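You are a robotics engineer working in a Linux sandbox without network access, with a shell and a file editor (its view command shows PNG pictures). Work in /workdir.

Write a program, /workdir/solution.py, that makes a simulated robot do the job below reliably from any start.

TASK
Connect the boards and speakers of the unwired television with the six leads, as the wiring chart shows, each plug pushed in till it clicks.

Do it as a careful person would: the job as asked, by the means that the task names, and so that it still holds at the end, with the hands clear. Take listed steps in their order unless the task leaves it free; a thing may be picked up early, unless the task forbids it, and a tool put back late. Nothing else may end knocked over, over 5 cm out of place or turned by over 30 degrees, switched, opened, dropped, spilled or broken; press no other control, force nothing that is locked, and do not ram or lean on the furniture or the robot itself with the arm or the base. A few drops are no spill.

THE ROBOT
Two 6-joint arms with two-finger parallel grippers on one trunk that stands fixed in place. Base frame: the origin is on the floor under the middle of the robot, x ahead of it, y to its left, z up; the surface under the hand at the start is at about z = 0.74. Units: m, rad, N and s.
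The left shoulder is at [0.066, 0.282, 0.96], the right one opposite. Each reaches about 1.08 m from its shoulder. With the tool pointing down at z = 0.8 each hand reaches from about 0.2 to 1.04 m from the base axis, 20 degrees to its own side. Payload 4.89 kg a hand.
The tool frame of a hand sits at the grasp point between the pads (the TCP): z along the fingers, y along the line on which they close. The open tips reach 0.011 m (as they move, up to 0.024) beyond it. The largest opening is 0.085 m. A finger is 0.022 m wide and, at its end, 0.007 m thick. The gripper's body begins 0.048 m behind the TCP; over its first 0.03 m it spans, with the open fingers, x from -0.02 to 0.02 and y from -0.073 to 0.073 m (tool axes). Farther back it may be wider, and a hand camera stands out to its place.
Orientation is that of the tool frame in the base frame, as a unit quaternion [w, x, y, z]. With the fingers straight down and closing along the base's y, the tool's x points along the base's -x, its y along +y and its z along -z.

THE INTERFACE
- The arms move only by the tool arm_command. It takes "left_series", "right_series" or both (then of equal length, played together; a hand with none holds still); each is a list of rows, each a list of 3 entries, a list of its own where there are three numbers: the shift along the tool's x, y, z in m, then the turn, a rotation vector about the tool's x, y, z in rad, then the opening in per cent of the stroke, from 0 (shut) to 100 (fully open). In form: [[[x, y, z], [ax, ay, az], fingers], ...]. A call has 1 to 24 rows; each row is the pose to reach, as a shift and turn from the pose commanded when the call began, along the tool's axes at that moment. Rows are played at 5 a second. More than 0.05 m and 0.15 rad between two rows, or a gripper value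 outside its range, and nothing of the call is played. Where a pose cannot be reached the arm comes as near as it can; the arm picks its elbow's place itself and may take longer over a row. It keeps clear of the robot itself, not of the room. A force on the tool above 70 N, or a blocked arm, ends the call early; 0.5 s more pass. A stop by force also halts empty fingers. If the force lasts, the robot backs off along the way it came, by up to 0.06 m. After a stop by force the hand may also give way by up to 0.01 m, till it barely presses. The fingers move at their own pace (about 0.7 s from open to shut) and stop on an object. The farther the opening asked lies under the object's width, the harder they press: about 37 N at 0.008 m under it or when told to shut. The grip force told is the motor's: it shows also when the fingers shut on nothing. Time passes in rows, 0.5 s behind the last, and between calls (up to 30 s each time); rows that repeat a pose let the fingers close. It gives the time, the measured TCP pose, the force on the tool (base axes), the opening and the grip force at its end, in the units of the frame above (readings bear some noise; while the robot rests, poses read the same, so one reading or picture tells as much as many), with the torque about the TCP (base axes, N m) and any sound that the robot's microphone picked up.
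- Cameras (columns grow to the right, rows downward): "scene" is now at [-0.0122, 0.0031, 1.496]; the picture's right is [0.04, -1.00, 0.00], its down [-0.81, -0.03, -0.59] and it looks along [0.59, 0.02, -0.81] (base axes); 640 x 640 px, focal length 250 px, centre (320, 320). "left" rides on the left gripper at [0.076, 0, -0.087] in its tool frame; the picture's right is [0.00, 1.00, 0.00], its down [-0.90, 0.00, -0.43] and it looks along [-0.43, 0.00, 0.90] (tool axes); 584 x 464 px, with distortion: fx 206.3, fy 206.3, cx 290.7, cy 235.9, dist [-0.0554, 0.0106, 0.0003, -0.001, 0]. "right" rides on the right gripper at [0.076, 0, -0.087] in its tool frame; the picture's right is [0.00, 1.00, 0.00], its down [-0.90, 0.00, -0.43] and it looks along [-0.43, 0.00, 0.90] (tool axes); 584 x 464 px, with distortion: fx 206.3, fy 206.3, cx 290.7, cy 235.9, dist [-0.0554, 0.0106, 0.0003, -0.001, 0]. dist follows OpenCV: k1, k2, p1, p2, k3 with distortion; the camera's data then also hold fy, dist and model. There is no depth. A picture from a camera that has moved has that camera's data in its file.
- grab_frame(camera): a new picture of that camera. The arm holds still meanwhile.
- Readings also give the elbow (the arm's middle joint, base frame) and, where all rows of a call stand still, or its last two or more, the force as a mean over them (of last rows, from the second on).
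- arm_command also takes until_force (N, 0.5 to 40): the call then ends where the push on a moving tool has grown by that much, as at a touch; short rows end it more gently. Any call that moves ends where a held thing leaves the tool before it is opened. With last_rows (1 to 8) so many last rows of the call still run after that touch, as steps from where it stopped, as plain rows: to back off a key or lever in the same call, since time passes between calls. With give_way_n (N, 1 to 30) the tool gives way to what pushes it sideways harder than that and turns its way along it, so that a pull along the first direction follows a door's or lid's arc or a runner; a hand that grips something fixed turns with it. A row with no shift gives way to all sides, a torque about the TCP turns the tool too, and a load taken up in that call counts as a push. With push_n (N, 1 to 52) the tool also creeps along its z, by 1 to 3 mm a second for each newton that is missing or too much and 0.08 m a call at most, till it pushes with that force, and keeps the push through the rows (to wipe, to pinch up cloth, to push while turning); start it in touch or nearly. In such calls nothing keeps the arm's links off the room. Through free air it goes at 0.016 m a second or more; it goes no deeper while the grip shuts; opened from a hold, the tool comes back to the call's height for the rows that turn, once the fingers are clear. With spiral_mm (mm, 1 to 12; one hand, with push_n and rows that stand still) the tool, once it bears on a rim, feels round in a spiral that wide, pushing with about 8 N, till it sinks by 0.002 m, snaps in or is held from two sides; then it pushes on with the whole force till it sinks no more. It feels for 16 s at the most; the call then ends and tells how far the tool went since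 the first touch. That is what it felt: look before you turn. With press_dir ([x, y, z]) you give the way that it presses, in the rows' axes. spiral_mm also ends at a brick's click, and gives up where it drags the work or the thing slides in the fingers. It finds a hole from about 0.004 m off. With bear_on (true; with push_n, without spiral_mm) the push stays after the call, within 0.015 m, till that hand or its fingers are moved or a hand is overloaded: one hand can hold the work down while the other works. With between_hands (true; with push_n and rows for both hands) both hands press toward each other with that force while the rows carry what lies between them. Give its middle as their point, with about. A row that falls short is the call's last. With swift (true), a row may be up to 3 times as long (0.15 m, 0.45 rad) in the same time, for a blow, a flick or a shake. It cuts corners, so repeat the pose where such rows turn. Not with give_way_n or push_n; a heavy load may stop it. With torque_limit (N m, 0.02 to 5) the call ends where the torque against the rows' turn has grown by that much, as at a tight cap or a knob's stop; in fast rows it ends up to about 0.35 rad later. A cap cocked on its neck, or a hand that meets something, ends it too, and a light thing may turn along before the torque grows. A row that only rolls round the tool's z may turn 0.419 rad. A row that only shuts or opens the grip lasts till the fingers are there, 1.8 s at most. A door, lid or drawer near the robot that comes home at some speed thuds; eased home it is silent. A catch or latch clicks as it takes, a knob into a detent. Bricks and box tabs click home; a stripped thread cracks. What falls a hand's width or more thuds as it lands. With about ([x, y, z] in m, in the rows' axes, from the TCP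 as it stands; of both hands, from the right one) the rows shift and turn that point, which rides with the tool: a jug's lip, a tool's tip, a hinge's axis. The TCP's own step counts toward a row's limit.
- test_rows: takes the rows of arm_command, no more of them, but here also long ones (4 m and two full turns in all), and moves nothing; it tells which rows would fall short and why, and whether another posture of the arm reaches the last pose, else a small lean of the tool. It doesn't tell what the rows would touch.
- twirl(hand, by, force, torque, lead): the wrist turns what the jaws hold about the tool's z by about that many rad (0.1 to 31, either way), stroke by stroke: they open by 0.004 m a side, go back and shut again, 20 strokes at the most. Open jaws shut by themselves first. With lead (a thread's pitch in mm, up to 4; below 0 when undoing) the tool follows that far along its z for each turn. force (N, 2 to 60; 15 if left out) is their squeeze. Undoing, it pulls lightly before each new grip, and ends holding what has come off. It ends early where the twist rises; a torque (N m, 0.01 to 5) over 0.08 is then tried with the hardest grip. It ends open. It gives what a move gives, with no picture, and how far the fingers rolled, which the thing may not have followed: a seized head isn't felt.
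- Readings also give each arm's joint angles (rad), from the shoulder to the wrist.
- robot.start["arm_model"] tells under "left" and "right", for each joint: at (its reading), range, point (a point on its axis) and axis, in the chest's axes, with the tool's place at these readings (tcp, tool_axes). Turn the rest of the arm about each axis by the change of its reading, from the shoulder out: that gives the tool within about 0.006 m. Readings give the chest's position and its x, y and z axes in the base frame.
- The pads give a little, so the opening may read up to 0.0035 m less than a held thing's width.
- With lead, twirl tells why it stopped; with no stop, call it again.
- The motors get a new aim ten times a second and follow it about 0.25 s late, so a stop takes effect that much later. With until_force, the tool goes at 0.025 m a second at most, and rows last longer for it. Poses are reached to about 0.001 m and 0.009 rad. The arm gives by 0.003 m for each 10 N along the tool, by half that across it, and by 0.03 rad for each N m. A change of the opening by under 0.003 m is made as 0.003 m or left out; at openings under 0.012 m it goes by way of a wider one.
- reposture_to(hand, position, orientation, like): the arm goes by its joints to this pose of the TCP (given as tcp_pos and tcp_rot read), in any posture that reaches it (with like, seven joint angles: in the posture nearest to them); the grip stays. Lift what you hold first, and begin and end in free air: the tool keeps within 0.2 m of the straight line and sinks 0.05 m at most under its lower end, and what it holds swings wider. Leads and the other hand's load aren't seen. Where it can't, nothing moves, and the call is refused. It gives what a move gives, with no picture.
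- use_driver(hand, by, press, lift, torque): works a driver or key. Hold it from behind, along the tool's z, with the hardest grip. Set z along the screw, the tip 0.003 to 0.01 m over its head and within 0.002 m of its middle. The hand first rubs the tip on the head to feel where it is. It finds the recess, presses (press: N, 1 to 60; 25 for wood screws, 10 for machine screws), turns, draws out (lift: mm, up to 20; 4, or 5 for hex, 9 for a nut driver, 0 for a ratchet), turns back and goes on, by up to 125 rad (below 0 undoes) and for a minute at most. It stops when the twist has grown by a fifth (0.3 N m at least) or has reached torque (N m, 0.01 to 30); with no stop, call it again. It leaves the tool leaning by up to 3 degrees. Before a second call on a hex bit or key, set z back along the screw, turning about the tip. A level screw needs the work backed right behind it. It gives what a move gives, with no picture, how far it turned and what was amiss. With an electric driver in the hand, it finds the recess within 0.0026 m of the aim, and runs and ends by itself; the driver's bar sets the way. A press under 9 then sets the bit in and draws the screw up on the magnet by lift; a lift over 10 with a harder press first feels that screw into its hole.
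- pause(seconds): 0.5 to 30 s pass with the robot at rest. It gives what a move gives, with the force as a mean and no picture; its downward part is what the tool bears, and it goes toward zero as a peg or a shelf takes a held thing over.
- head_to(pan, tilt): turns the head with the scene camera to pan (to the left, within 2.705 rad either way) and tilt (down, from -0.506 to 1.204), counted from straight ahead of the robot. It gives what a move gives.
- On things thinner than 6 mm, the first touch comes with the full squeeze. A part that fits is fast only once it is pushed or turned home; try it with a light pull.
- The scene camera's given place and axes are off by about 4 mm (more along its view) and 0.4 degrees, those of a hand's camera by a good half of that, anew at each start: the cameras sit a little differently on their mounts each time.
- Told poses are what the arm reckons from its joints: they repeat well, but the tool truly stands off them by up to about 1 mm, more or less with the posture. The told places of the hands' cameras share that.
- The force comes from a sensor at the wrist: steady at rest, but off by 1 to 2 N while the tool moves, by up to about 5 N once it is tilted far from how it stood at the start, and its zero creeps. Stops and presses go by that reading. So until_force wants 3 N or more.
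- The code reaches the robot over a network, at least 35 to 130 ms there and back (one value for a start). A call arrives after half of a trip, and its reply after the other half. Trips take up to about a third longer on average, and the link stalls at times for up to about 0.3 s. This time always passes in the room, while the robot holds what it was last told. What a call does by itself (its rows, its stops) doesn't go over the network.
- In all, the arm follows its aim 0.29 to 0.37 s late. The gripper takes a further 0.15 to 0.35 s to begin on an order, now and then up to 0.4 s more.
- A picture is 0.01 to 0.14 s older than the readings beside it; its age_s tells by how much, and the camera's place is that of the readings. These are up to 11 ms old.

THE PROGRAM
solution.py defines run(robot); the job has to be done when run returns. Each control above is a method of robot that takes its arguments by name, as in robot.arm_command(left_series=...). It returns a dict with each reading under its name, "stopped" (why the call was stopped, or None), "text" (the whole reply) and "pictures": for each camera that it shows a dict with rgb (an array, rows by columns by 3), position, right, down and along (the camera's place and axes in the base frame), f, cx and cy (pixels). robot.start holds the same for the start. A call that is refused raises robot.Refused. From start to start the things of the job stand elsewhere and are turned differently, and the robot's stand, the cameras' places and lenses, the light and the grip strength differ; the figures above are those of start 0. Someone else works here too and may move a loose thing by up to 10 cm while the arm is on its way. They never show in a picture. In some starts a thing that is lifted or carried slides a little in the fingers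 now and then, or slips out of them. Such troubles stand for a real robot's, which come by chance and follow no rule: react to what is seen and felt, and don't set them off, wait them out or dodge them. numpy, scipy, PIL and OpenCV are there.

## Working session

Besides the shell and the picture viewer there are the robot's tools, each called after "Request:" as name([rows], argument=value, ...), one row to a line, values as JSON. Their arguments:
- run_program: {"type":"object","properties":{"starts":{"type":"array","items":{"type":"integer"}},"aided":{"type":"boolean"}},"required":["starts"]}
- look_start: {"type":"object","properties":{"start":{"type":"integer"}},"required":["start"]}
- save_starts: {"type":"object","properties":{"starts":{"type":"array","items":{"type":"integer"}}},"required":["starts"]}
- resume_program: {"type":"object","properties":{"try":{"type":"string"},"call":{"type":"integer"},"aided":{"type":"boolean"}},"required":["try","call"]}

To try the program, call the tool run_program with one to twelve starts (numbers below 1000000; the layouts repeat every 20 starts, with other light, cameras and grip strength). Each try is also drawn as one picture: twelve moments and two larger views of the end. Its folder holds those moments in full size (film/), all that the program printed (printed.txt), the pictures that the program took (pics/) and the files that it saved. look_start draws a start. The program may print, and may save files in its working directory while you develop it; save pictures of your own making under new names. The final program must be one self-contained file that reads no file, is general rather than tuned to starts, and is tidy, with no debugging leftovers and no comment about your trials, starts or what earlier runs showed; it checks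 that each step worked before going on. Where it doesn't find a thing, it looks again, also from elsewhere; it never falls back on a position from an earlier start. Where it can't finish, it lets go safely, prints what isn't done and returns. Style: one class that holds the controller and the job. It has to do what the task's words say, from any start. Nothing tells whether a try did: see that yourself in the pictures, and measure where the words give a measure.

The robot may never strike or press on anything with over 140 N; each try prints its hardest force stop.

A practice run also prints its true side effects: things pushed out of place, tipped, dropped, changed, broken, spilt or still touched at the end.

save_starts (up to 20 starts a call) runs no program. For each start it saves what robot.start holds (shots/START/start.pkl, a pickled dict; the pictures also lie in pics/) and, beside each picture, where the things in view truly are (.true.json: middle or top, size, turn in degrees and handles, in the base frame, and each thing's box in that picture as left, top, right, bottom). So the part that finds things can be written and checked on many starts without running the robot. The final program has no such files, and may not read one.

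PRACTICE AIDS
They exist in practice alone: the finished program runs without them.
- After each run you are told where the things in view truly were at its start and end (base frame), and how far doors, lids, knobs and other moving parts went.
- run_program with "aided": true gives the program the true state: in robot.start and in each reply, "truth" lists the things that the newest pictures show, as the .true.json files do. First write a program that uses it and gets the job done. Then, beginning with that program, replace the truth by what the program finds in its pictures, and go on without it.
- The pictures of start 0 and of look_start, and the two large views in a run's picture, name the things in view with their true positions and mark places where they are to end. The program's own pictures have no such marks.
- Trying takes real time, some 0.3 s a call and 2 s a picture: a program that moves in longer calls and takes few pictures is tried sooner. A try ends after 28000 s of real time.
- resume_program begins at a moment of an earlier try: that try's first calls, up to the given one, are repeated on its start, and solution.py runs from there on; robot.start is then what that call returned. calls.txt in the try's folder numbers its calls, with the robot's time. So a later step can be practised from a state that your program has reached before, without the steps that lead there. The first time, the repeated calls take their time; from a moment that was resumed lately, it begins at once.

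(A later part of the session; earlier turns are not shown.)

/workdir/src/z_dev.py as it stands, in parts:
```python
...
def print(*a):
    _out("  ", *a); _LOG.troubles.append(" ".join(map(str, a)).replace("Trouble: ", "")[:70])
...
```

```bash
cd /workdir && cat src/b_vision.py
```

```text
def frame(xyz=(0, 0, 0), yaw=0.0, pitch=0.0, roll=0.0):
    pose = np.eye(4)
    pose[:3, :3] = Rotation.from_euler("ZYX", [yaw, pitch, roll]).as_matrix()
    pose[:3, 3] = xyz
    return pose


def angles(pose):
    """Yaw, pitch and roll of a pose."""
    return (np.arctan2(pose[1, 0], pose[0, 0]), -np.arcsin(np.clip(pose[2, 0], -1, 1)),
            np.arctan2(pose[2, 1], pose[2, 2]))


def shifted(pose, shift):
    moved = pose.copy()
    moved[:3, 3] += shift
    return moved


def apply(pose, points):
    return np.asarray(points) @ pose[:3, :3].T + pose[:3, 3]


def wrap(angle):
    return (angle + np.pi) % (2 * np.pi) - np.pi


def distance(a, b):
    return np.linalg.norm(a[:3, 3] - b[:3, 3])


# A model is a list of boxes: (colour, x from, x to, y from, y to, z from, z to), in mm.

def plug_model(colour):
    half = LEADS[colour].width / 2
    return [("plastic", -14, 0, -half, half, -4.5, 4.5),
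            ("plastic", 0, 5.8, 2 - half, half - 2, -2.7, 2.7),
            (colour, -13.6, -10.7, -half - 0.1, half + 0.1, -4.6, 4.6),
            ("crimps", -7.8, -2.3, 3.9 - half, half - 3.9, 4.4, 4.55),
            (colour, -24, -14, -0.9 - half / 12, 0.9 + half / 12, -1.4, 1.4)]


def socket_model(name, gap=None):
    """A socket; with a gap (mm), also its plug, that far short of home."""
    colour = next(colour for colour, lead in LEADS.items() if name in lead.sockets)
    half = LEADS[colour].width / 2 + 0.1
    boxes = [("socket", 0, 8.4, -half, half, 3.2, 4.7), ("slot", 0, 6.4, -1.3, 1.3, 4.6, 4.75)]
    if gap is not None:
        boxes += [(shade, back - gap, front - gap, *span) for shade, back, front, *span in plug_model(colour)]
    return boxes


def socket_frame(name):
    x, y, heading = SOCKETS[name]
    return frame(np.array([x, y, SOCKET_AXIS]) * MM, heading * DEG)


def set_model(home=None):
    """The television's big parts; with `home`, also its sockets, and plugs in those named."""
    boxes = [("steel", -140, 143, -240, 240, 20, CHASSIS), ("board", -81, 109, -230, -75, 31.4, BOARD),
             ("paper board", -11, 89, 125, 230, 31.4, BOARD), ("pale board", -76, -40, 190, 232, 31.4, BOARD),
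             ("board", -139, -114, -8, 48, 31.4, BOARD), ("black", -136, -111, 92, 178, CHASSIS, 45),
             ("black", -136, -111, -178, -92, CHASSIS, 45), ("black", -111, -98, 124, 146, CHASSIS, BOARD),
             ("black", -131, -109, -92, -75, CHASSIS, BOARD), ("black", 121, 143, -150, 150, CHASSIS, 25),
             ("black", 117, 128, 21, 59, CHASSIS, BOARD), ("black", 20, 46, -178, -152, BOARD, 43)]
    for name in SOCKETS if home is not None else ():
        for colour, *span in socket_model(name, 0 if name in home else None):
            ends = apply(socket_frame(name), np.reshape(span, (3, 2)).T * MM) / MM
            boxes.append((colour, *np.sort(ends, axis=0).T.ravel()))
    return boxes


def ground(x, y):
    """Height (mm) of the surface at a place (mm) in the set's frame."""
    tops = [box[6] for box in set_model(()) if box[1] <= x <= box[2] and box[3] <= y <= box[4]]
    return max(tops, default=MAT if abs(x) < 175 else 0)


def finger_model():
    """The wide open fingers in the tool's frame."""
    boxes = []
    for side in (-1, 1):
        boxes += [("pad", -10.6, 10.8, *sorted((side * 42.7, side * 44.3)), -24.8, 9.8),
                  ("finger", -10.8, 11, *sorted((side * 44.3, side * 49.6)), -25, 10),
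                  ("pad", -9, 8, *sorted((side * 46, side * 56)), -50, -2)]
    return boxes


def tones(rgb):
    """Log colours with the hue stressed against the brightness."""
    log = np.log(np.float32(rgb) + 10)
    return log + HUE_GAIN * (log - log.mean(-1, keepdims=True))


def edge_pairs(model, eye, gap, count):
    """Pairs of points, `gap` apart as seen from `eye`, with the colour step expected between them."""
    rng = np.random.default_rng(0)
    spans = np.array([box[1:] for box in model], float).reshape(-1, 3, 2) * MM
    names = [box[0] for box in model]
    tries = count * 30
    picked = spans[rng.integers(len(model), size=tries)]
    middles = rng.uniform(picked[..., 0] - gap, picked[..., 1] + gap)
    across = np.cross(middles - eye, rng.normal(size=(tries, 3)))
    across *= gap / 2 / np.linalg.norm(across, axis=1, keepdims=True)
    rays = np.stack([middles + across, middles - across]) - eye
    crossings = (spans - eye[:, None]) / rays[:, :, None, :, None]
    entries = crossings.min(-1)
    depths = np.where(entries.max(-1) < crossings.max(-1).min(-1), entries.max(-1), np.inf)
    hit, box = np.isfinite(depths.min(-1)), depths.argmin(-1)
    face = np.take_along_axis(entries.argmax(-1), box[..., None], -1)[..., 0]
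    shade = tones([COLOURS[name] for name in names])[box]
    step = shade[0] - shade[1]
    plain = ~np.isin(names, TEXTURED)[box[0]]
    kinds = [hit[0] & ~hit[1], hit.all(0) & (np.linalg.norm(step, axis=1) > 0.2),
             hit.all(0) & (box[0] == box[1]) & (face[0] == face[1]) & plain]
    edges = np.r_[np.flatnonzero(kinds[0]), np.flatnonzero(kinds[1])[::2]]
    edges, flats = rng.permutation(edges)[:count], np.flatnonzero(kinds[2])[:count // 3]
    keep = np.r_[edges, flats]
    kind = np.argmax(kinds, axis=0)[keep]
    step = np.where(kind[:, None] == 1, step[keep], shade[0, keep] - np.log(110.0))
    size = np.linalg.norm(step, axis=1)
    return SimpleNamespace(points=eye + rays[:, keep] * depths.min(-1).min(0)[keep, None], kind=kind,
                           way=np.float32(step / size[:, None]), size=np.float32(size),
                           weight=np.float32(np.where(kind == 2, -0.6 / max(len(flats), 1), 1 / len(edges))))


def agreement(step, kind, way, size):
    """How well seen colour steps fit an outline (kind 0), a known edge (1) or break a plain face (2)."""
    seen = np.sqrt(np.einsum("...i,...i", step, step))
    along = np.einsum("...i,...i", step, way)
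    match = along - 0.6 * np.sqrt(np.maximum(seen ** 2 - along ** 2, 0))
    contrast = seen / (seen + 0.25)
    value = np.where(kind == 1, match / (np.abs(match) + 0.35 * size),
                     np.where((kind == 0) & (along < 0), 0.5 * contrast, contrast))
    return np.nan_to_num(value)


def pixels(view, local):
    """Pixel columns and rows of points given in the camera's frame."""
    depth = np.maximum(local[..., 2], 0.005)
    x, y = local[..., 0] / depth, local[..., 1] / depth
    k1, k2, p1, p2, k3 = view.dist
    r2 = np.minimum(x * x + y * y, 4)
    radial = 1 + r2 * (k1 + r2 * (k2 + r2 * k3))
    return (np.float32(view.cx + view.fx * (x * radial + 2 * p1 * x * y + p2 * (r2 + 2 * x * x))),
            np.float32(view.cy + view.fy * (y * radial + p1 * (r2 + 2 * y * y) + 2 * p2 * x * y)))


def shades(view, local):
    """Log colours at a table of points in the camera's frame; NaN where nothing can be seen."""
    return cv2.remap(view.log, *pixels(view, local), cv2.INTER_LINEAR, borderValue=(np.nan,) * 3)


def make_view(picture, pose=None):
    """A picture with its camera's pose: the told one, unless a better one is given."""
    if pose is None:
        pose = np.eye(4)
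        pose[:3] = np.column_stack([picture["right"], picture["down"], picture["along"], picture["position"]])
    smooth = cv2.GaussianBlur(np.float32(picture["rgb"]), (0, 0), 0.5)
    return SimpleNamespace(pose=pose, log=tones(smooth), fx=picture["f"],
                           fy=picture.get("fy", picture["f"]), cx=picture["cx"], cy=picture["cy"],
                           dist=[float(k) for k in picture.get("dist", [0] * 5)])


def blank_gripper(view, tool, opening):
    """Marks the pixels that the hand's own fingers and body cover."""
    half, tip = opening / 2 / MM, fingertip(opening) / MM
    mask = np.zeros(view.log.shape[:2], np.uint8)
    parts = [[(11, half, half + 7.5, tip), (11, half, half + 7.5, tip - 38)],
             [(9, half + 3, half + 12, tip - 22), (12, half + 1, half + 22, tip - 40)],
             [(14, half + 1, half + 26, tip - 44), (20, 8, 62, -66)],
             [(16, 0, 45, -56), (40, 0, 62, -84)]]
    for side in (-1, 1):
        for part in parts:
            corners = [(x, side * y, z) for wide, *ys, z in part for x in (-wide, wide) for y in ys]
            outline = pixels(view, apply(np.linalg.inv(view.pose) @ tool, np.array(corners) * MM))
            cv2.fillConvexPoly(mask, cv2.convexHull(np.int32(np.round(np.column_stack(outline)))), 1)
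    view.log[mask > 0] = np.nan


def fingertip(opening):
    """How far the fingertips reach beyond the TCP at this opening."""
    return np.sqrt(0.05715 ** 2 - (opening / 2 - 0.0049) ** 2) - 0.0327


@lru_cache(maxsize=None)
def distant_pairs(model, way, gap, count):
    return edge_pairs(model, np.array(way) + 0.01, gap, count)


def scan(view, model, middle, reach, turns, gap, keep, count=150):
    """The best poses of a model, turned in each of the given ways, within `reach` of a level place."""
    cell = gap / 2.5
    margin = int(max(abs(v) for box in model for v in box[1:]) * 1.4 * MM / cell) + 5
    span = 2 * int(reach / cell)
    ticks = (np.arange(span + 2 * margin) - span / 2 - margin) * cell
    image = shades(view, apply(np.linalg.inv(view.pose), middle + np.stack(np.broadcast_arrays(ticks[:, None], ticks, 0), -1)))
    sight = view.pose[:3, 3] - middle
    sight /= np.linalg.norm(sight)
    maps, totals = {}, np.zeros((len(turns), span, span), np.float32)
    for total, turn in zip(totals, turns):
        pairs = distant_pairs(tuple(model), tuple(np.round(5 * sight @ turn[:3, :3])), gap, count)
        points = apply(turn, pairs.points)
        cells = np.round((points - points[..., 2:] * sight / sight[2])[..., :2] / cell).astype(int)
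        for (i, j), (m, n), *edge, weight in zip(*cells, pairs.kind, pairs.way, pairs.size, pairs.weight):
            key = (i - m, j - n, edge[0], edge[2] if edge[0] == 1 else 0, edge[1][0] > 0)
            if key not in maps:
                maps[key] = agreement(image - np.roll(image, key[:2], (0, 1)), *edge)
            total += weight * maps[key][margin + i:margin + i + span, margin + j:margin + j + span]
    best = totals.max(0)
    peaks = sorted(map(tuple, np.argwhere(best == cv2.dilate(best, np.ones((7, 7))))), key=lambda peak: -best[peak])
    return [(float(best[i, j]), shifted(turns[totals[:, i, j].argmax()], middle + [ticks[margin + i], ticks[margin + j], 0]))
            for i, j in peaks[:keep]]


def fit(views, model, start, spread, gap, count=250, rounds=10, pull=0.002):
    """Refines a pose; `spread` holds the doubt along (mm) and about (degrees) its own axes."""
    rng = np.random.default_rng(1)
    spread = np.array(spread) * np.repeat([MM, DEG], 3)
    to_camera = [np.linalg.inv(view.pose) @ start for view in views]
    pairs = [edge_pairs(model, np.linalg.inv(relative)[:3, 3], gap, count) for relative in to_camera]

    def poses_and_scores(samples):
        moves = np.tile(np.eye(4), (len(samples), 1, 1))
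        moves[:, :3, :3] = Rotation.from_rotvec(samples[:, 3:] * spread[3:]).as_matrix()
        moves[:, :3, 3] = samples[:, :3] * spread[:3]
        total = 0
        for view, relative, pair in zip(views, to_camera, pairs):
            placed = np.float32(relative @ moves)
            local = np.float32(pair.points.reshape(-1, 3)) @ placed[:, :3, :3].swapaxes(1, 2) + placed[:, None, :3, 3]
            near, far = np.split(shades(view, local), 2, axis=1)
            total = total + agreement(near - far, pair.kind, pair.way, pair.size) @ pair.weight
        return start @ moves, total / len(views)

    mean, scatter = np.zeros(6), np.diag(1.0 * (spread > 0))
    for _ in range(rounds):
        samples = rng.multivariate_normal(mean, scatter, 40 * np.count_nonzero(spread))
        scores = poses_and_scores(samples)[1] - pull * (samples ** 2).sum(1)
        elite = samples[np.argsort(-scores)[:len(samples) // 8]]
        mean, scatter = elite.mean(0), 0.75 * np.cov(elite.T) + 0.25 * scatter
    poses, scores = poses_and_scores(mean[None])
    return float(scores[0]), poses[0]


def fit_plug(views, colour, start):
    """Score and pose of a plug in several views; it counts as level unless a tilt fits clearly better."""
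    model = plug_model(colour)
    pose = fit(views, model, frame(start[:3, 3], angles(start)[0]), (1.2, 1.2, 2.5, 0, 0, 6), 2.2 * MM)[1]
    level = fit(views, model, pose, (0.5, 0.5, 0.8, 0, 0, 2), 1.8 * MM)
    pose = fit(views, model, level[1], (1, 1, 2, 14, 14, 4), 2.2 * MM)[1]
    tilted = fit(views, model, pose, (0.5, 0.5, 1, 6, 6, 2), 1.8 * MM)
    return tilted if tilted[0] > level[0] + 0.025 else level


def worn_colour(views, width, pose):
    """The lead whose colour the band and the cable of a plug show, if its top is plain plastic otherwise."""
    across = np.linspace(2 - width / 2, width / 2 - 2, 9)
    lines = [[(x, y, 4.5) for x in np.linspace(-9, -1.5, 9)] for y in across[[0, -1]]]
    lines += [[(x, y, 4.5) for y in across] for x in (-1.2, -9.3, -12.1)] + [[(x, 0, 0) for x in np.linspace(-24, -18, 9)]]
    seen = [shades(view, apply(np.linalg.inv(view.pose) @ pose, np.array(lines) * MM)) for view in views]
    seen = [np.median(tone, axis=1) for tone in seen if np.isfinite(tone).all() and tone[:4].mean(-1).std() < 0.11]
    if 2 * len(seen) < len(views):
        return ""
    steps = [tone[4:] - tone[2:4].max(0) for tone in seen]
    steps, choices = np.mean(steps, axis=0), []
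    for colour in LEADS:
        full = tones(COLOURS[colour]) - tones(COLOURS["plastic"])
        shares = np.clip(steps @ full / (full @ full), 0.7 if colour == "grey" else 0.4, 1.2)
        miss = np.average(np.linalg.norm(steps - np.outer(shares, full), axis=1), weights=(2, 1))
        choices.append((miss, colour if miss < 0.35 + 0.22 * np.linalg.norm(full) else ""))
    return min(choices)[1]


def overlap(view, plug, other):
    """Whether the bodies of two plugs cover each other in a view."""
    first, second = ((offset(pose, -7) - view.pose)[:3, 3] for pose in (plug, other))
    return np.linalg.norm(np.cross(first, second)) < 0.008 * np.linalg.norm(second)
```

```bash
cd /workdir && cat src/c_arm.py src/z_dev.py inj_pitch.txt brief.py gauge.py
```

```text
def posture(hand, tool):
    """Pan, wrist roll and spare reach of an arm whose tool has this pose."""
    out = 1 if hand == "left" else -1
    wrist = tool[:3, 3] - 0.242 * tool[:3, 2] - (0.06, 0.42 * out, 0.96)
    pan = np.arctan2(wrist[1], wrist[0]) + out * np.arcsin(0.134 / max(np.hypot(*wrist[:2]), 0.134))
    ahead = np.array([np.cos(pan), np.sin(pan), 0])
    link = np.cross(tool[:3, 2], (-ahead[1], ahead[0], 0))
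    link /= np.linalg.norm(link)
    joint = wrist - 0.1 * link
    return pan, np.arctan2(-link @ tool[:3, 1], -link @ tool[:3, 0]), 0.81 - np.hypot(joint @ ahead, joint[2])


def spare_reach(hand, tool):
    """How much farther an arm could reach, a little over this pose; below zero if its wrist is near a stop."""
    _, roll, spare = posture(hand, shifted(tool, (0, 0, 0.02)))
    return spare if abs(roll) < 2.96 else -1.0


def within_reach(hand, tool):
    """The pose, drawn toward the arm's base as far as need be."""
    for _ in range(6):
        pan, _, spare = posture(hand, tool)
        tool = shifted(tool, min(spare, 0) * np.array([np.cos(pan), np.sin(pan), 0]))
    return tool


def heading(tool):
    return np.arctan2(tool[0, 1], -tool[1, 1])


def wrist_turn(hand, start, end):
    """The turn about the vertical between two tool poses that keeps the wrist off its stops."""
    (pan0, roll0, _), (pan1, roll1, _) = posture(hand, start), posture(hand, end)
    rough = pan1 - pan0 + roll1 - roll0
    return rough + wrap(heading(end) - heading(start) - rough)


def grasp(width, side, lean):
    """The tool's pose in the frame of a plug that it holds.

    The camera is over the nose (side 1) or over the cable (-1), and a positive lean puts the
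    wrist behind the plug. The fingers stay clear of the ground and of the socket.
    """
    sin, cos = np.sin(lean), np.cos(lean)
    behind = min(22 * cos, 9.2 * cos / sin) - 11 * cos if lean > 0 else 11 * cos - 9.2 * sin / cos
    tips = np.array([-2.4 - behind, 0, 11 * abs(sin) - 3.7]) * MM
    tool = frame(pitch=-lean) @ frame(yaw=np.pi * (side < 0), roll=np.pi)
    return shifted(tool, tips - fingertip(width * MM) * tool[:3, 2])


def path(hand, start, end, step=0.04, eased=False):
    """Tool poses along a straight line, at most `step` apart; eased, it starts and ends gently."""
    turn = wrist_turn(hand, start, end)
    tilt = Rotation.from_matrix(start[:3, :3].T @ (frame(yaw=-turn) @ end)[:3, :3]).as_rotvec()
    rows = max(distance(start, end) / step, (abs(turn) + np.linalg.norm(tilt)) / min(0.13, 6 * step + 0.02))
    count = int(max(1.6 * rows, 12) if eased else rows) + 1
    shares = np.arange(1, count + 1) / count
    poses = []
    for share in (1 - np.cos(np.pi * shares)) / 2 if eased else shares:
        pose = frame(start[:3, 3] + share * (end - start)[:3, 3], share * turn)
        pose[:3, :3] = pose[:3, :3] @ start[:3, :3] @ Rotation.from_rotvec(share * tilt).as_matrix()
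        poses.append(within_reach(hand, pose))
    return poses


def at_height(pose, height):
    return shifted(pose, (0, 0, height - pose[2, 3]))


def offset(pose, x=0.0, y=0.0, z=0.0):
    """The pose shifted along its own axes by so many mm."""
    return pose @ frame(np.array([x, y, z]) * MM)


def touchdown(colour, rest, end):
    """The pose of a held plug, heading for `end`, at which the hanging plug lands at `rest`."""
    dx, dy = (end[:3, 3] - rest)[:2]
    drop = 0.95 * np.sqrt(((LEADS[colour].length + 20) * MM) ** 2 - HANG ** 2)
    return frame(rest, np.arctan2(dy, dx)) @ frame((HANG, 0, drop))


def bend(anchor, plug, socket):
    """The turn that takes a plug to its socket without looping a cable whose other end is at `anchor`."""
    out, (dx, dy) = angles(anchor)[0] + np.pi, (socket - anchor)[:2, 3]
    chord = np.arctan2(dy, dx)
    half = (wrap(chord - out) + wrap(angles(socket)[0] - chord)) / 2
    return half - wrap(angles(plug)[0] - out - half)


def heard(reply, sound):
    return any(sound in line for line in reply.get("text", "").splitlines() if line.startswith("heard"))


import pickle, time, builtins
_LOG = SimpleNamespace(job=None, n=0, crops=[], t0=time.time(), pics=0, truth=[], calls=0, troubles=[], file=None)
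def _out(*a):
    if _LOG.file is None: _LOG.file = open("log.txt", "w")
    builtins.print(*a, file=_LOG.file, flush=True)
def print(*a):
    _out("  ", *a); _LOG.troubles.append(" ".join(map(str, a)).replace("Trouble: ", "")[:70])
def _fmt(v):
    if isinstance(v, np.ndarray) and v.shape == (4, 4):
        return "<%s|%s>" % (" ".join("%.1f" % x for x in v[:3, 3] / MM), " ".join("%.1f" % (a / DEG) for a in angles(v)))
    if isinstance(v, np.ndarray): return "[" + " ".join("%.2f" % x for x in v.ravel()) + "]"
    if isinstance(v, (float, np.floating)): return "%.2f" % v
    if isinstance(v, (list, tuple)): return "(" + " ".join(_fmt(x) for x in v) + ")"
    return str(v)
def note(tag, *args):
    job = _LOG.job
    if tag == "hang": return
    args = list(args); _LOG.n += 1
    if len(args) > 2 and isinstance(args[1], list) and args[1] and isinstance(args[1][0], SimpleNamespace):
        name, views, found = args[:3]
        pickle.dump((tag, name, [dict(vars(v), log=None) for v in views], found, job.set, job.hand, job.mount[job.hand]), open("n%03d.pkl" % _LOG.n, "wb"))
        rel = np.linalg.inv(job.set) if job.set is not None and tag != "held" else np.eye(4)
        args = [name, "p%d" % _LOG.pics, [(s, rel @ p) if len(args) == 3 else s for s, p in found]] + args[3:]
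        if tag in ("plug", "held"):
            P = found[0][1] if tag == "plug" else job.tool() @ found[0][1]
            T = [t for t in _LOG.truth if t["name"] == name + " lead plug" and np.linalg.norm(t["centre"] - P[:3, 3]) < 0.03]
            if T: args.append("TRUE(%s p%d)" % (",".join("%.0f" % x for x in apply(np.linalg.inv(P), T[0]["centre"]) / MM + (4.1, 0, 0)), 90 - T[0]["tilt"]))
    _out(_LOG.n, "c%d t%.0f" % (_LOG.calls, job.state["clock"]), job.hand[0].upper(), tag, *map(_fmt, args))
_mv = make_view
def make_view(picture, pose=None):
    v = _mv(picture, pose); v.rgb = picture["rgb"]; return v
_lk = Wiring.look
def _look(self):
    v = _lk(self); v.tool = self.tool(); v.opening = self.state[self.hand + "_grip_width"]; return v
Wiring.look = _look
CAP = 3300
class _Over(Exception): pass
class _Spy:
    def __init__(s, r): s.r = r; s.start = r.start; s.Refused = r.Refused
    def __getattr__(s, k):
        def f(**kw):
            if time.time() - _LOG.t0 > CAP: raise _Over()
            o = getattr(s.r, k)(**kw); _LOG.calls += 1; _LOG.pics += k == "grab_frame"
            if k == "grab_frame": _LOG.truth = o.get("truth", [])
            extra = [l[:90] for l in o["text"].split("\n") if l.startswith("heard") and l != "heard: snap" or "short" in l]
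            if o.get("stopped") and "as much as was asked" not in o["stopped"] or extra:
                _out("   ! c%d" % _LOG.calls, (o.get("stopped") or "")[:90], extra)
                if any("pop" in l for l in extra): _LOG.troubles.append("POP")
            return o
        return f
def run(robot):
    job = _LOG.job = Wiring(_Spy(robot))
    if globals().get("ONLY"):
        _cn = job.connect
        job.connect = lambda c: _cn(c) if c in ONLY else None
        globals()["ROUNDS"] = 1
    if globals().get("inject"): inject(job)
    try: job.run()
    except _Over: print("CAP")
    builtins.print(" | ".join(_LOG.troubles)[-700:], "| real %.0f s" % (time.time() - _LOG.t0))
def inject(job):
    global fit_plug
    fp=fit_plug; tk=job.take; rng=np.random.default_rng(int(1e4*job.aim['left'][0,3]))
    def take(colour,plug,views,choice):
        global fit_plug
        e=rng.uniform(-9,9)*DEG*(job.set[0,3]<0.77)
        fit_plug=lambda *a:(lambda s,p:(s,p@frame((-.008,0,0),pitch=e)@frame((.008,0,0))))(*fp(*a))
        try: return tk(colour,plug,views,choice)
        finally: fit_plug=fp
    job.take=take
import sys,re
# compact log: one line per step
for run in sys.argv[1:]:
  out=[];line='';seat=[]
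  for l in open('runs/'+run.replace('_','_start')+'/log.txt'):
    l=l.rstrip(); m=re.match(r'(\d+) c(\d+) t(\d+) (\w) (\w+) ?(.*)',l)
    if not m:
        out.append(line); line=''; out.append('  '+l.strip()[:130]); continue
    n,c,t,h,tag,r=m.groups(); tr=re.search(r'TRUE\((.*)\)',r); tr='T'+tr[1] if tr else ''
    if tag=='candidates':
        f=re.findall(r'\((-?[\d.]+) <',r)
        if line.endswith(']') and r.split()[0] in line: line+='[%s]'%f[0]
        else: out.append(line); line='%s c%s %s %s [%s]'%(n,c,h,r.split()[0],f[0] if f else '')
    elif tag=='plug':
        f=re.search(r'\(\((-?[\d.]+) <(.*?)\|(.*?)>',r); p=[round(float(x)) for x in f[2].split()+f[3].split()]
        new=' {%s %s %s}'%(f[1],','.join(map(str,p if p[4] or p[5] else p[:4])),tr)
        line=re.sub(r' \{[^}]*\}(?= [LR][+-]\S*$)','',line)+new
    elif tag=='grasp': f=r.split(); line+=' %s%s%s%s'%(f[0][0].upper(),'+' if f[1]=='1' else '-',int(f[2])*int(f[1]),'' if f[3] in('0','False') else 'r'+f[3])
    elif tag=='touch': line+=' tch'+r[:-1]
    elif tag=='width':
        if ' w'+str(round(float(r))) not in line: line+=' w'+str(round(float(r)))
    elif tag=='held': f=re.search(r'\((-?[\d.]+)\) <(.*?)\|(.*?)>',r); line+=' held%s(%s %s)'%(f[1],f[2].split()[0],tr)
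    elif tag=='socket': f=re.search(r'(.*) p\d+ \((-?[\d.]+)\) <(.*?)\|',r); line+=' %s%s(%s)'%(f[1][-5:],f[2],','.join(f[3].split()[:2]))
    elif tag=='roof': f=r.split(); line+=' roof%.1f/%.0f'%(float(f[1]),float(f[2]))
    elif tag=='stage': line+=' STAGE'
    elif tag=='push': f=re.findall(r'-?[\d.]+',r); line+=' %.0f:%.0f'%(float(f[1]),float(f[4]))+('!' if 'True' in r else '')
    elif tag=='seated':
        f=[int(round(100*float(x))) for x in re.search(r'\[(.*)\]',r)[1].split()]
        if not line.startswith('seat'): out.append(line); line='seat %s'%n
        line+=' %d/%d'%(f[0],max(f[1:]))
    elif tag in('front','before','mount','setviews'): pass
    elif tag=='set': out.append(line); line='%s c%s set %s med %s'%(n,c,re.search(r'<.*>',r)[0],sorted(re.search(r'\[(.*)\]',r)[1].split())[5])
    else: out.append(line); line='%s c%s %s %s %s'%(n,c,h,tag,r[:150])
  print('==',run); print('\n'.join(l for l in out+[line] if l))
import re,sys,glob,numpy as np
rows=[]
for r in sorted(glob.glob('runs/%s_start*'%sys.argv[1])):
    L=open(r+'/log.txt').read().split('\n'); out=''
    for i,l in enumerate(L):
        m=re.search(r' held (\w+) .*TRUE\((\S+),(\S+),(\S+) p(\S+)\)',l)
        if m and ' roof ' in L[i+2]:
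            b,n,p=map(float,L[i+2].split()[-3:]); k=0
            while ' push ' in L[i+3+k]: k+=1
            ok=not 'Trouble' in L[i+3+k]
            out+=' %s%s:%.0f%s'%(m[1][0],m[5],p,'' if k==1 and ok else '(%d%s)'%(k,'' if ok else 'X')); rows.append((float(m[5]),p,b-n))
    print(r[-2:],out)
R=np.array(rows)
for lo,hi in((-20,-6.5),(-6.5,-2.5),(-2.5,-.5),(-.5,.5),(.5,2.5),(2.5,6.5),(6.5,20)):
    s=R[(R[:,0]>lo)&(R[:,0]<hi)]
    if len(s): print(lo,hi,len(s),'true %.1f est %.1f sd %.1f  diff %.2f'%(s[:,0].mean(),s[:,1].mean(),(s[:,1]-s[:,0]).std(),s[:,2].mean()))
```

```bash
cd /workdir && python3 brief.py 015_61 015_62 | cut -c1-230; grep -h -E " (push|roof) " runs/015_start61/log.txt | cut -c1-120
```

```text
== 015_61
3 c15 set <846.1 77.8 740.0|0.2 -0.0 0.0> med 0.32
5 c19 R blue [0.47] R+0 {0.45 -128,-437,16,179 T-1,0,-4 p0} w11 STAGE
13 c46 R blue [0.47] L+-10 {0.35 -264,-227,4,-90 T-0,-0,1 p10} tch0.2 w11 held0.16(0.1 T-1,-0,1 p4) eaker0.35(0.6,-2.2) roof6.9/-6 -2:16 1:18 10:11
  Trouble: the blue plug did not click into the left speaker socket
28 c92 set <835.6 80.8 740.0|2.0 -0.0 0.0> med 0.30
30 c94 L blue [0.30] L+0 {0.25 -52,134,28,174,22,1 T-0,-1,1 p25} w11 held0.22(0.1 T-1,-0,-0 p1) eaker0.37(0.2,-2.0) roof7.4/-7 0:11 6:11 16:12
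  Trouble: the blue plug did not click into the left speaker socket
43 c129 set <821.3 83.5 740.0|4.4 -0.0 0.0> med 0.34
45 c131 L blue [0.32] L+0 {0.26 -48,134,29,174 T-2,-1,1 p21} tch-1.1 w11 held0.10(-0.8 T-0,-0,1 p20) eaker0.37(-0.4,-1.7) roof9.5/16 1:8!
57 c158 L blue [0.36] L+10 {0.28 103,-35,28,-66 T-2,-0,0 p0} tch1.0 w11 held0.21(-0.1 T-1,-0,0 p0)  LEFT0.32(1.1,-0.0) roof7.6/-1 0:10!
69 c183 L yellow [0.40] L+0 {0.27 -63,351,10,175 T-0,-1,2 p0} tch2.2 w15 held0.23(1.8 T-2,-1,-1 p0) board0.34(2.5,0.6) roof7.5/-2 0:11!
82 c215 L yellow [0.40] L-0 {0.28 -60,-26,27,-93 T1,1,1 p0} tch1.3 w15 held0.08(-1.5 T1,-0,-0 p-2) utlet0.30(-2.3,-0.2) roof7.7/-2 -0:10!
94 c243 R grey [0.48] R+-15 {0.47 -100,-383,14,176 T-0,-1,-2 p0} w19 held0.23(0.8 T-1,1,-2 p0) board0.48(-0.3,-1.3) roof9.4/-2 1:9!
106 c279 L grey [0.29] L--5 {0.23 104,-15,26,-13 T-1,0,2 p0} tch2.7 w19 held0.13(-2.4 T1,0,-0 p0)  KEYS0.33(-1.3,-1.0) roof7.5/-2 0:10!
118 c309 R white [0.58] R+0 {0.59 -82,-327,15,175 T-0,0,-3 p0} w27 STAGE
126 c336 R white [0.54] L+20 {0.48 -265,-186,6,-91,1,-4 T0,-0,-1 p0} tch-0.2 w27 held0.16(1.6 T-1,0,-0 p-3) PANEL0.39(3.0,0.9) roof8.6/-4 -3:17 -2:18 4:14
  Trouble: the white plug did not click into the main PANEL socket
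141 c381 set <823.2 77.2 740.0|4.0 -0.0 0.0> med 0.25
143 c383 L white [0.40] L+25 {0.33 101,-42,29,-75 T-1,-1,-1 p0} tch-0.3 w27 held0.18(2.7 T-1,-1,0 p0) PANEL0.37(-0.3,-0.7) roof7.3/-2 -2:15 0:15 6:18!
157 c414 L white [0.22] {0.14 38,106,27,-141 T14,-3,1 p0}
159 c420 L white [0.39][0.17] {0.15 47,110,26,33 T-16,3,2 p0}
162 c428 L white [0.38] L+5 {0.20 26,104,26,120 T1,-0,2 p0} tch4.4 w27 held0.16(3.1 T-2,-0,-2 p0) board0.37(1.1,0.3) roof9.1/-2 1:10!
174 c457 L red [0.43] L+0 {0.30 -84,304,11,176 T0,1,1 p0} tch1.6 w23 held0.20(1.3 T-1,-1,-0 p0) utlet0.39(1.0,-0.5) roof7.4/-2 -1:10!
187 c491 L red [0.41] L+5 {0.30 -83,-50,26,-150,8,3 T-0,0,2 p5} tch0.8 w23 held0.27(0.1 T-1,-0,1 p-4) UPPLY0.34(1.8,-1.2) roof6.3/-6 -0:12!
199 c517 L green [0.37] L+0 {0.28 -42,421,11,177 T0,-1,1 p0} tch1.7 w11 held0.22(2.3 T-1,0,-1 p0) RIGHT0.31(-1.0,-0.2) roof7.7/-2 1:11!
212 c550 L green [0.34] L+0 {0.30 -70,101,26,97 T-0,0,3 p12} tch2.0 w11 held0.15(0.7 ) eaker0.25(-0.8,0.3) roof8.8/9 1:12!
seat 224 24/19 33/24 21/15 24/14 21/15 31/20 33/29 31/16 21/13 40/28 36/22 37/19
  All twelve plugs are home.
== 015_62
3 c15 set <845.1 28.8 740.0|-0.3 -0.0 0.0> med 0.36
5 c19 R blue [0.42] R+0 {0.40 -154,-428,12,-180 T-1,-0,0 p0} tch0.6 w11 STAGE
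14 c46 R blue [0.37] L+-10 {0.33 -266,-228,5,-91 T-2,0,0 p11} tch-1.1 w11 held0.22(-1.6 T-0,-0,2 p11) eaker0.44(1.2,-0.0) roof7.2/-7 -2:18 1:19 10:11
  Trouble: the blue plug did not click into the left speaker socket
29 c92 set <834.8 32.6 740.0|1.7 -0.0 0.0> med 0.36
31 c94 L blue [0.29] L+0 {0.26 -50,134,28,177,35,-1 T-1,-1,0 p35} w11 held0.26(-0.1 T-2,-1,1 p0) eaker0.47(1.6,0.2) roof7.0/-2 0:12!
42 c121 L blue [0.40] L+20 {0.38 103,-35,24,-64 T-1,1,4 p0} tch3.2 w11 held0.20(1.2 T-1,0,2 p0)  LEFT0.41(0.3,1.6) roof5.8/-2 0:12!
54 c147 L yellow [0.47] L+0 {0.41 -94,350,11,178 T-1,-1,1 p0} tch1.3 w15 held0.28(1.1 T-1,-1,0 p0) board0.45(1.5,1.6) roof7.0/-2 0:11!
67 c179 L yellow [0.43] L-0 {0.36 -58,-26,26,-92 T0,1,1 p0} tch1.4 w15 held0.16(-1.0 T2,-0,1 p0) utlet0.36(-1.6,-0.3) roof6.9/-2 0:10!
79 c207 R grey [0.45] R+-10 {0.42 -126,-372,11,179 T-0,-0,1 p0} tch0.8 w19 held0.22(1.2 T-1,0,-0 p0) board0.44(-0.7,-1.0) roof7.1/-1 1:11!
92 c239 R grey [0.35] L--15 {0.29 105,-13,26,-12 T-1,-0,2 p0} tch2.0 w19 held0.16(-2.2 T0,1,1 p0)  KEYS0.37(-1.5,-0.3) roof7.0/-1 -2:15 1:12!
105 c272 R white [0.51] R+0 {0.54 -113,-314,11,178 T-1,0,1 p0} tch1.3 w27 STAGE
114 c298 R white [0.53] L+35 {0.48 -266,-184,5,-90 T-0,1,-0 p0} w27 held0.17(1.5 T-2,1,-0 p-1) PANEL0.44(2.1,0.9) roof7.3/-1 -0:11!
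126 c333 L white [0.47] L+10 {0.37 51,116,24,109 T1,-0,4 p0} tch3.6 w27 held0.25(0.1 T-0,1,0 p0) board0.37(-0.7,1.2) roof7.0/-2 0:14!
138 c360 L red [0.47] L+0 {0.43 -107,289,10,178 T-0,-0,2 p0} tch1.7 w23 held0.25(0.1 T-0,-0,0 p-3) utlet0.47(0.4,0.7) roof6.6/-3 0:9!
151 c394 L red [0.43] R+-10 {0.34 -82,-50,29,-151 T-1,1,-0 p5} tch-0.8 w23 held0.22(-0.4 T-1,-0,1 p5) UPPLY0.31(0.9,2.1) roof7.6/4 -0:9!
163 c425 L green [0.40] L+0 {0.39 -73,408,10,178 T-1,-1,2 p0} tch1.6 w11 held0.24(0.6 T-2,1,1 p0) RIGHT0.30(1.4,-0.8) roof7.1/-0 1:10!
176 c459 L green [0.42] L+0 {0.33 -71,102,27,97 } tch0.6 w11 held0.16(0.5 T-1,1,2 p11) eaker0.29(-0.1,0.3) roof7.8/9 1:14!
seat 188 35/29 38/24 32/26 35/21 28/17 31/19 40/29 33/21 33/21 43/27 40/26 38/25
  All twelve plugs are home.
24 c74 t186 L roof 9.56 6.88 -6.50
25 c77 t191 L push 4.50 [-1.64 0.05 0.49] [16.10 -1.36 1.80] False
26 c79 t193 L push 9 [0.77 0.19 0.59] [18.39 -1.77 0.10] False
27 c81 t196 L push 13 [10.16 0.03 0.45] [11.00 -1.24 0.10] False
39 c111 t270 L roof 10.13 7.43 -6.70
40 c114 t275 L push 4.50 [0.11 0.40 0.45] [11.09 -0.58 0.40] False
41 c116 t277 L push 9 [6.19 0.09 0.50] [10.87 -0.98 0.70] False
42 c118 t279 L push 13 [15.57 0.81 0.37] [11.82 -2.51 0.10] False
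55 c150 t353 L roof 9.70 9.48 15.60
56 c153 t359 L push 4.50 [1.20 0.16 0.91] [7.73 0.11 1.10] True
67 c175 t408 L roof 9.51 7.61 -0.70
68 c178 t414 L push 4.50 [0.41 -0.36 0.23] [9.98 1.94 -0.60] True
80 c207 t483 L roof 9.53 7.53 -1.50
81 c210 t488 L push 4.50 [0.34 -0.01 0.48] [11.11 3.56 0.70] True
92 c233 t542 L roof 9.81 7.71 -2.20
93 c236 t547 L push 4.50 [-0.16 -0.15 0.19] [10.02 -1.37 -0.70] True
104 c267 t621 R roof 11.41 9.41 -1.50
105 c270 t626 R push 4.50 [1.05 0.24 0.48] [9.00 0.91 -1.60] True
116 c299 t696 L roof 9.53 7.46 -2.00
117 c302 t701 L push 4.50 [0.28 0.41 0.20] [10.14 0.12 -0.20] True
137 c363 t848 L roof 10.93 8.56 -4.20
138 c366 t853 L push 4.50 [-2.72 -0.39 -0.21] [16.87 4.12 -0.80] False
139 c368 t855 L push 9 [-2.36 -0.30 -0.04] [18.04 3.73 -1.10] False
140 c370 t858 L push 13 [4.01 -0.61 0.51] [13.91 0.84 -1.50] False
153 c402 t932 L roof 9.45 7.32 -2.40
154 c405 t937 L push 4.50 [-2.40 0.79 0.59] [14.55 1.59 -1.20] False
155 c407 t939 L push 9 [0.09 -0.13 0.52] [15.16 4.65 -1.70] False
156 c409 t941 L push 13 [5.78 0.10 -0.22] [17.59 3.48 -2.50] True
172 c449 t1026 L roof 11.11 9.11 -1.50
173 c452 t1031 L push 4.50 [1.08 -0.34 -0.11] [10.06 -0.91 -1.80] True
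185 c483 t1106 L roof 9.41 7.41 -1.50
186 c486 t1112 L push 4.50 [-0.58 -0.07 0.20] [9.63 4.34 0.70] True
197 c509 t1165 L roof 8.98 6.33 -6.20
198 c512 t1170 L push 4.50 [-0.37 -0.25 0.15] [11.63 -0.01 0.50] True
210 c542 t1240 L roof 9.70 7.70 -1.50
211 c545 t1245 L push 4.50 [0.75 -0.29 0.20] [11.29 3.72 -2.90] True
222 c569 t1302 L roof 9.71 8.80 8.70
223 c572 t1307 L push 4.50 [0.91 -0.14 0.31] [12.44 1.63 -3.10] True
```

```bash
cd /workdir && python3 gauge.py 015; ls *.py | tr '\n' ' '; ls runs | tr '\n' ' '
```

```text
36  b-3:-5 b6:2 y4:-1(2) y8:5 g5:3(2) g3:2 w-5:-7 w5:4 r7:6(2) r1:-1
44  b-7:-10 b1:-4 y-8:-10 y-2:-4 g-6:-8 g4:1 w-1:-2 w-6:-7 r-1:-3 r2:1 g4:1 g19:14(2)
48  b-7:-6 b-7:-9 y-7:-10 y6:1 g-9:-10 g-6:-9 w-3:-11 w0:0 r4:1(2) r-2:-4
52  b3:2 b5:3 y-5:-7 y4:1 g-5:-4 g9:5 w4:-1 w-6:-9 r-3:-6 r12:2(3X) r1:0(2) g8:3 g12:10
61  b4:-6(3X) b1:-7(3X) b20:16 b0:-1 y0:-2 y-2:-2 g0:-2 g0:-2 w-3:-4(3X) w0:-2(3) w0:-2 r0:-2 r-4:-6 g0:-2
62  b11:-7(3X) b0:-2 b0:-2 y0:-2 y0:-2 g0:-1 g0:-1(2) w-1:-1 w0:-2 r-3:-3 r5:4 g0:-0 g11:9
79  b11:6 b0:-2 y0:-0 y0:-3(2) g3:-1 g0:-2(2) w0:-4(2) w0:1 r0:-0 r5:3(2) g0:-5 g12:9
-20 -6.5 6 true -7.5 est -9.2 sd 1.3  diff 3.05
-6.5 -2.5 13 true -4.5 est -6.6 sd 1.9  diff 2.70
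-2.5 -0.5 6 true -1.5 est -2.6 sd 1.0  diff 2.15
-0.5 0.5 25 true 0.0 est -1.5 sd 1.3  diff 2.01
0.5 2.5 5 true 1.2 est -2.0 sd 2.7  diff 2.08
2.5 6.5 17 true 4.4 est 1.1 sd 2.3  diff 1.70
6.5 20 11 true 10.9 est 5.6 sd 4.6  diff 1.26
ba.py base.py brief.py cs.py ds.py fitsock.py gauge.py geo.py hz.py ik.py mont.py nv.py show.py solution.py t.py t10.py t11.py t12.py t13.py t14.py t15.py t16.py t17.py t18.py t19.py t2.py t20.py t21.py t22.py t23.py t3.py t4.py t5.py t6.py t7.py t8.py t9.py top.py vis.py 002_start1 003_start0 004_start0 005_start0 006_start0 007_start0 008_start0 009_start0 009_start10 009_start3 010_start0 010_start11 010_start15 010_start18 010_start5 010_start7 011_start20 011_start23 011_start25 011_start27 011_start30 011_start34 012_start21 012_start22 012_start25 012_start26 012_start35 012_start39 013_start24 013_start28 013_start29 013_start32 013_start33 013_start41 013_start42 013_start59 014_start59 015_start36 015_start44 015_start48 015_start52 015_start61 015_start62 015_start79 
```

```bash
cd /workdir && cat > pushes.py <<'E'
import re,sys,glob,collections
by=collections.defaultdict(list)
for pat in sys.argv[1:]:
  for r in sorted(glob.glob('runs/%s_start*'%pat)):
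    try: L=open(r+'/log.txt').read().split('\n')
    except: continue
    cur=None
    for l in L:
        m=re.search(r' (\w) socket (.*?) p\d+',l)
        if m: cur=[r[5:8]+'_'+r.split('start')[1],m[1]]; by[m[2]].append(cur)
        m=re.search(r' push \S+ \[(.*?)\] \[(.*?)\] (\w+)',l)
        if m and cur is not None:
            p=list(map(float,m[1].split())); f=list(map(float,m[2].split()))
            cur.append((p,f,m[3]=='True'))
for k,v in by.items():
    v=[c for c in v if len(c)>2]
    first=[c for c in v if c[2][2]]
    print('##',k,len(first),'/',len(v),'fy of clicks',' '.join('%s%.0f'%(c[1],c[2][1][1]) for c in first))
    for c in v:
        if not c[2][2]: print('   ',c[0],c[1],' | '.join('x%.1f y%.1f z%.1f F%.0f,%.0f,%.0f%s'%(*p,*f,'!'*k) for p,f,k in c[2:]))
E
python3 pushes.py 013 015
```

```text
## left speaker 13 / 18 fy of clicks L-1 R1 L-1 L-1 R2 L0 L-1 R2 L0 R2 L-1 L0 L-2
    013_42 L x0.4 y-0.1 z1.0 F12,-1,1 | x4.0 y0.1 z0.9 F14,-1,1!
    015_61 L x-1.6 y0.1 z0.5 F16,-1,2 | x0.8 y0.2 z0.6 F18,-2,0 | x10.2 y0.0 z0.5 F11,-1,0
    015_61 L x0.1 y0.4 z0.5 F11,-1,0 | x6.2 y0.1 z0.5 F11,-1,1 | x15.6 y0.8 z0.4 F12,-3,0
    015_62 L x-2.0 y-0.2 z0.7 F18,-4,2 | x0.6 y-0.1 z0.8 F19,-4,2 | x9.9 y-0.1 z1.0 F11,-2,1
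    015_79 L x-0.4 y-0.3 z0.6 F9,1,-1
## main LEFT 14 / 15 fy of clicks L2 R-3 L2 L3 L4 L3 L2 R-2 L3 R-1 L1 L2 L4 L1
    013_33 R x-1.4 y-0.1 z0.3 F14,-2,3 | x1.6 y-0.2 z-0.2 F12,-2,0!
## LED board 14 / 15 fy of clicks L-0 L-0 L-0 L2 L2 L2 L1 L0 L1 L1 L1 L4 L-0 L0
    015_36 L x-1.5 y-0.3 z0.4 F15,0,-1 | x1.4 y-0.4 z0.2 F16,2,-2!
## LED outlet 14 / 15 fy of clicks L2 L3 L0 L1 L2 L2 L2 L3 L3 L-2 L2 L2 L-1 L0
    015_79 L x-2.1 y0.0 z0.5 F15,2,-0 | x0.9 y-0.2 z0.3 F12,2,1!
## key board 15 / 16 fy of clicks L-1 R2 L1 L-2 R-1 R2 R1 L-1 L1 L0 R2 L-0 R1 R0 L-1
    015_36 R x-1.3 y-0.2 z0.2 F17,2,0 | x3.0 y0.2 z0.2 F12,2,2!
## main KEYS 11 / 19 fy of clicks L2 R-2 L4 L1 R-1 L-1 L-2 L1 R-4 L-3 L0
    013_42 L x-1.4 y0.3 z0.3 F9,2,-1
    013_59 L x-2.4 y1.0 z0.3 F17,2,-4 | x-1.4 y0.3 z-0.6 F18,4,-4
    013_59 L x-3.1 y0.2 z-0.9 F17,1,2 | x-1.6 y0.1 z-0.7 F17,6,0
    013_59 L x-0.9 y0.2 z-1.7 F14,1,2 | x2.2 y0.3 z-1.6 F12,0,3
    013_59 L x-1.9 y0.5 z0.6 F18,3,-4 | x-1.4 y-0.0 z-0.7 F20,4,-3
    013_59 L x-0.5 y-0.2 z0.3 F9,4,1
    015_62 L x-2.2 y0.7 z0.3 F15,4,-4 | x0.8 y0.7 z0.1 F12,0,-2!
    015_79 L x-1.8 y0.8 z0.4 F14,3,-2 | x1.6 y0.7 z0.4 F11,-1,-2!
## main PANEL 10 / 19 fy of clicks R-3 L2 L1 R-2 L8 L4 R-3 L4 R-3 L3
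    013_24 L x-2.9 y0.2 z0.4 F13,1,-3 | x-0.4 y0.3 z0.1 F9,-1,-2!
    013_41 L x-2.9 y-0.1 z0.1 F15,5,1
    013_42 R x-3.0 y-0.1 z0.3 F14,-0,-1 | x-3.0 y-0.2 z0.2 F15,-3,-1
    013_42 R x-2.9 y-0.2 z-0.0 F15,-5,-0 | x-2.5 y-0.4 z-0.1 F13,-5,-2
    013_42 R x-2.7 y0.2 z0.3 F14,-3,-2 | x-2.3 y0.0 z0.3 F15,-4,-2
    015_52 L x-1.4 y-0.1 z0.5 F15,2,-3
    015_61 L x-2.7 y-0.4 z-0.2 F17,4,-1 | x-2.4 y-0.3 z-0.0 F18,4,-1 | x4.0 y-0.6 z0.5 F14,1,-2
    015_61 L x-2.4 y0.8 z0.6 F15,2,-1 | x0.1 y-0.1 z0.5 F15,5,-2 | x5.8 y0.1 z-0.2 F18,3,-2!
    015_79 L x-2.6 y-0.4 z0.4 F16,2,-1 | x0.3 y-0.3 z0.0 F12,2,-0!
## source board 14 / 15 fy of clicks L-1 L-0 L0 L-2 L0 L-4 L-3 L-0 L-4 L-1 L-4 L-1 L-2 L-3
    013_41 L x0.1 y-1.7 z0.2 F15,0,-2 | x4.2 y-1.1 z0.7 F14,-0,-3
## supply outlet 12 / 18 fy of clicks L-1 L0 L1 L1 L2 L1 L2 L-0 L2 L4 L1 L3
    013_24 L x-3.4 y-0.5 z0.5 F20,1,-1 | x-1.8 y-0.2 z0.6 F16,0,-1
    013_29 L x-1.5 y-0.2 z0.5 F14,-0,0 | x1.4 y-0.3 z0.4 F12,1,1!
    013_32 L x-1.8 y-0.2 z0.1 F17,1,1 | x-0.2 y0.3 z0.1 F15,1,1
    013_41 L x-2.4 y-0.0 z0.3 F14,2,2 | x-1.4 y-0.0 z0.1 F11,2,0
    015_36 L x-1.4 y-0.3 z0.7 F14,4,-1 | x1.8 y-0.5 z0.7 F14,5,1!
    015_48 L x-2.0 y0.0 z0.4 F14,2,-0 | x1.4 y-0.0 z0.1 F13,2,1!
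## main SUPPLY 10 / 17 fy of clicks L3 L3 L3 L3 L5 L1 L3 L1 L-0 R1
    013_41 L x-3.9 y0.2 z0.0 F18,5,-0 | x-3.9 y0.3 z0.1 F18,5,-0
    013_41 L x-2.3 y0.0 z-0.6 F16,2,0 | x-2.1 y0.0 z-0.5 F17,3,1
    013_41 L x-3.8 y-0.8 z0.5 F14,-8,1 | x-4.1 y-0.8 z0.5 F12,-6,1
    013_41 L x-2.5 y-0.1 z-0.0 F13,5,0
    015_52 L x-1.1 y-0.1 z0.8 F15,2,-4 | x0.7 y0.1 z0.9 F19,3,-4 | x7.8 y0.9 z0.7 F15,2,-5
    015_52 L x-2.0 y-0.1 z0.3 F14,3,-2 | x1.2 y-0.3 z0.0 F14,2,-2!
    015_79 L x-3.0 y-0.3 z0.3 F15,4,0 | x0.1 y-0.4 z0.3 F13,3,-0!
## main RIGHT 11 / 13 fy of clicks L1 L3 L0 L-1 L5 L1 L2 L-0 L4 L2 L2
    013_29 L x-1.3 y0.2 z0.3 F15,3,-4 | x1.8 y0.1 z-0.1 F13,3,-5!
    015_48 L x-0.6 y0.3 z0.6 F14,-0,-5 | x2.5 y0.2 z0.6 F14,-2,-5!
## right speaker 11 / 12 fy of clicks L3 L4 L0 L-0 L3 L1 L1 L0 L2 L2 L1
    015_44 L x0.5 y-0.1 z1.4 F14,2,-4 | x3.8 y-0.1 z1.2 F18,4,-4!
```

```bash
cd /workdir && sed -n 358,374p runs/015_start61/calls.txt | cut -c1-200; grep -E "^13[4-8] " runs/015_start61/log.txt | cut -c1-220; cat base.py | head -60
```

```text
358 835.4 s arm_command
359 835.4 s grab_frame
360 838.4 s arm_command
361 842.9 s arm_command
362 844.8 s arm_command
363 848.4 s arm_command
364 849.7 s arm_command
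365 852.0 s arm_command
366 853.4 s arm_command
367 854.5 s arm_command
368 855.4 s arm_command
369 856.5 s arm_command
370 857.5 s arm_command
371 858.7 s arm_command
372 861.0 s arm_command
373 863.5 s arm_command
374 868.7 s arm_command
134 c358 t835 L width 27.30
135 c359 t835 L held white p53 (0.16) <1.6 -0.5 0.0|0.0 0.0 0.0> TRUE(-1,0,-0 p-3)
136 c359 t835 L socket main PANEL p53 (0.39) <3.0 0.9 0.0|0.0 -0.0 0.0>
137 c363 t848 L roof 10.93 8.56 -4.20
138 c366 t853 L push 4.50 [-2.72 -0.39 -0.21] [16.87 4.12 -0.80] False
import numpy as np, cv2, pickle, time
from scipy.spatial.transform import Rotation as Rot
def quat_mat(q): return Rot.from_quat([q[1],q[2],q[3],q[0]]).as_matrix()
def down(yaw=0.0, pitch=0.0):
    R0=np.diag([-1.0,1.0,-1.0])
    return Rot.from_euler('z',yaw).as_matrix()@Rot.from_euler('y',pitch).as_matrix()@R0
class Bot:
    def __init__(s,robot):
        s.r=robot; s.last=robot.start
        s.p={h:np.array(robot.start[h+'_tcp_pos']) for h in('left','right')}
        s.R={h:quat_mat(robot.start[h+'_tcp_rot']) for h in('left','right')}
        s.g={h:100.0 for h in('left','right')}
        s.n=0
    def move(s,h,p=None,R=None,g=None,step=0.045,ang=0.14,hold=0,**kw):
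        p=s.p[h] if p is None else np.array(p,float); R=s.R[h] if R is None else R
        if g is not None: s.g[h]=g
        while True:
            d=s.R[h].T@(p-s.p[h]); w=Rot.from_matrix(s.R[h].T@R).as_rotvec()
            n=max(1,int(np.ceil(max(np.linalg.norm(d)/step,np.linalg.norm(w)/ang))))
            m=min(n,24-hold)
            rows=[[list(d*(i+1)/n),list(w*(i+1)/n),s.g[h]] for i in range(m)]
            if m==n: rows+=[rows[-1]]*hold
            o=s.r.arm_command(**{h+'_series':rows},**kw); s.last=o
            s.p[h]=s.p[h]+s.R[h]@d*m/n; s.R[h]=s.R[h]@Rot.from_rotvec(w*m/n).as_matrix()
            if o['stopped']:
                print('STOPPED',o['stopped']); s.p[h]=np.array(o[h+'_tcp_pos']); s.R[h]=quat_mat(o[h+'_tcp_rot']); return o
            if m==n: return o
    def shot(s,c,name):
        o=s.r.grab_frame(camera=c); p=o['pictures'][c]
        pickle.dump({'pic':p,'read':{k:v for k,v in s.last.items() if k!='pictures'}},open(name+'.pkl','wb'))
        return p
def tool(head,lean):
    return Rot.from_euler('z',np.radians(head)).as_matrix()@Rot.from_euler('y',-np.radians(lean)).as_matrix()@np.diag([1.,-1,-1])
def brief(o,h='left'):
    extra=[l for l in o['text'].split('\n') if not l.startswith(('left_','right_','chest','head','clock','left joints','right joints','truth'))]
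    return '%.1f %s %s F%s T%s w%.4f f%.0f %s'%(o['clock'],o[h+'_tcp_pos'],o[h+'_tcp_rot'],o[h+'_force'],o[h+'_wrist_torque'],o[h+'_grip_width'],o[h+'_finger_force'],str(extra)[:300])
def plugs(o,c):
    return [(t['centre'],t.get('yaw'),t.get('tilt'),t.get('foot_top_z')) for t in o.get('truth',[]) if t['name']==c+' lead plug']
```

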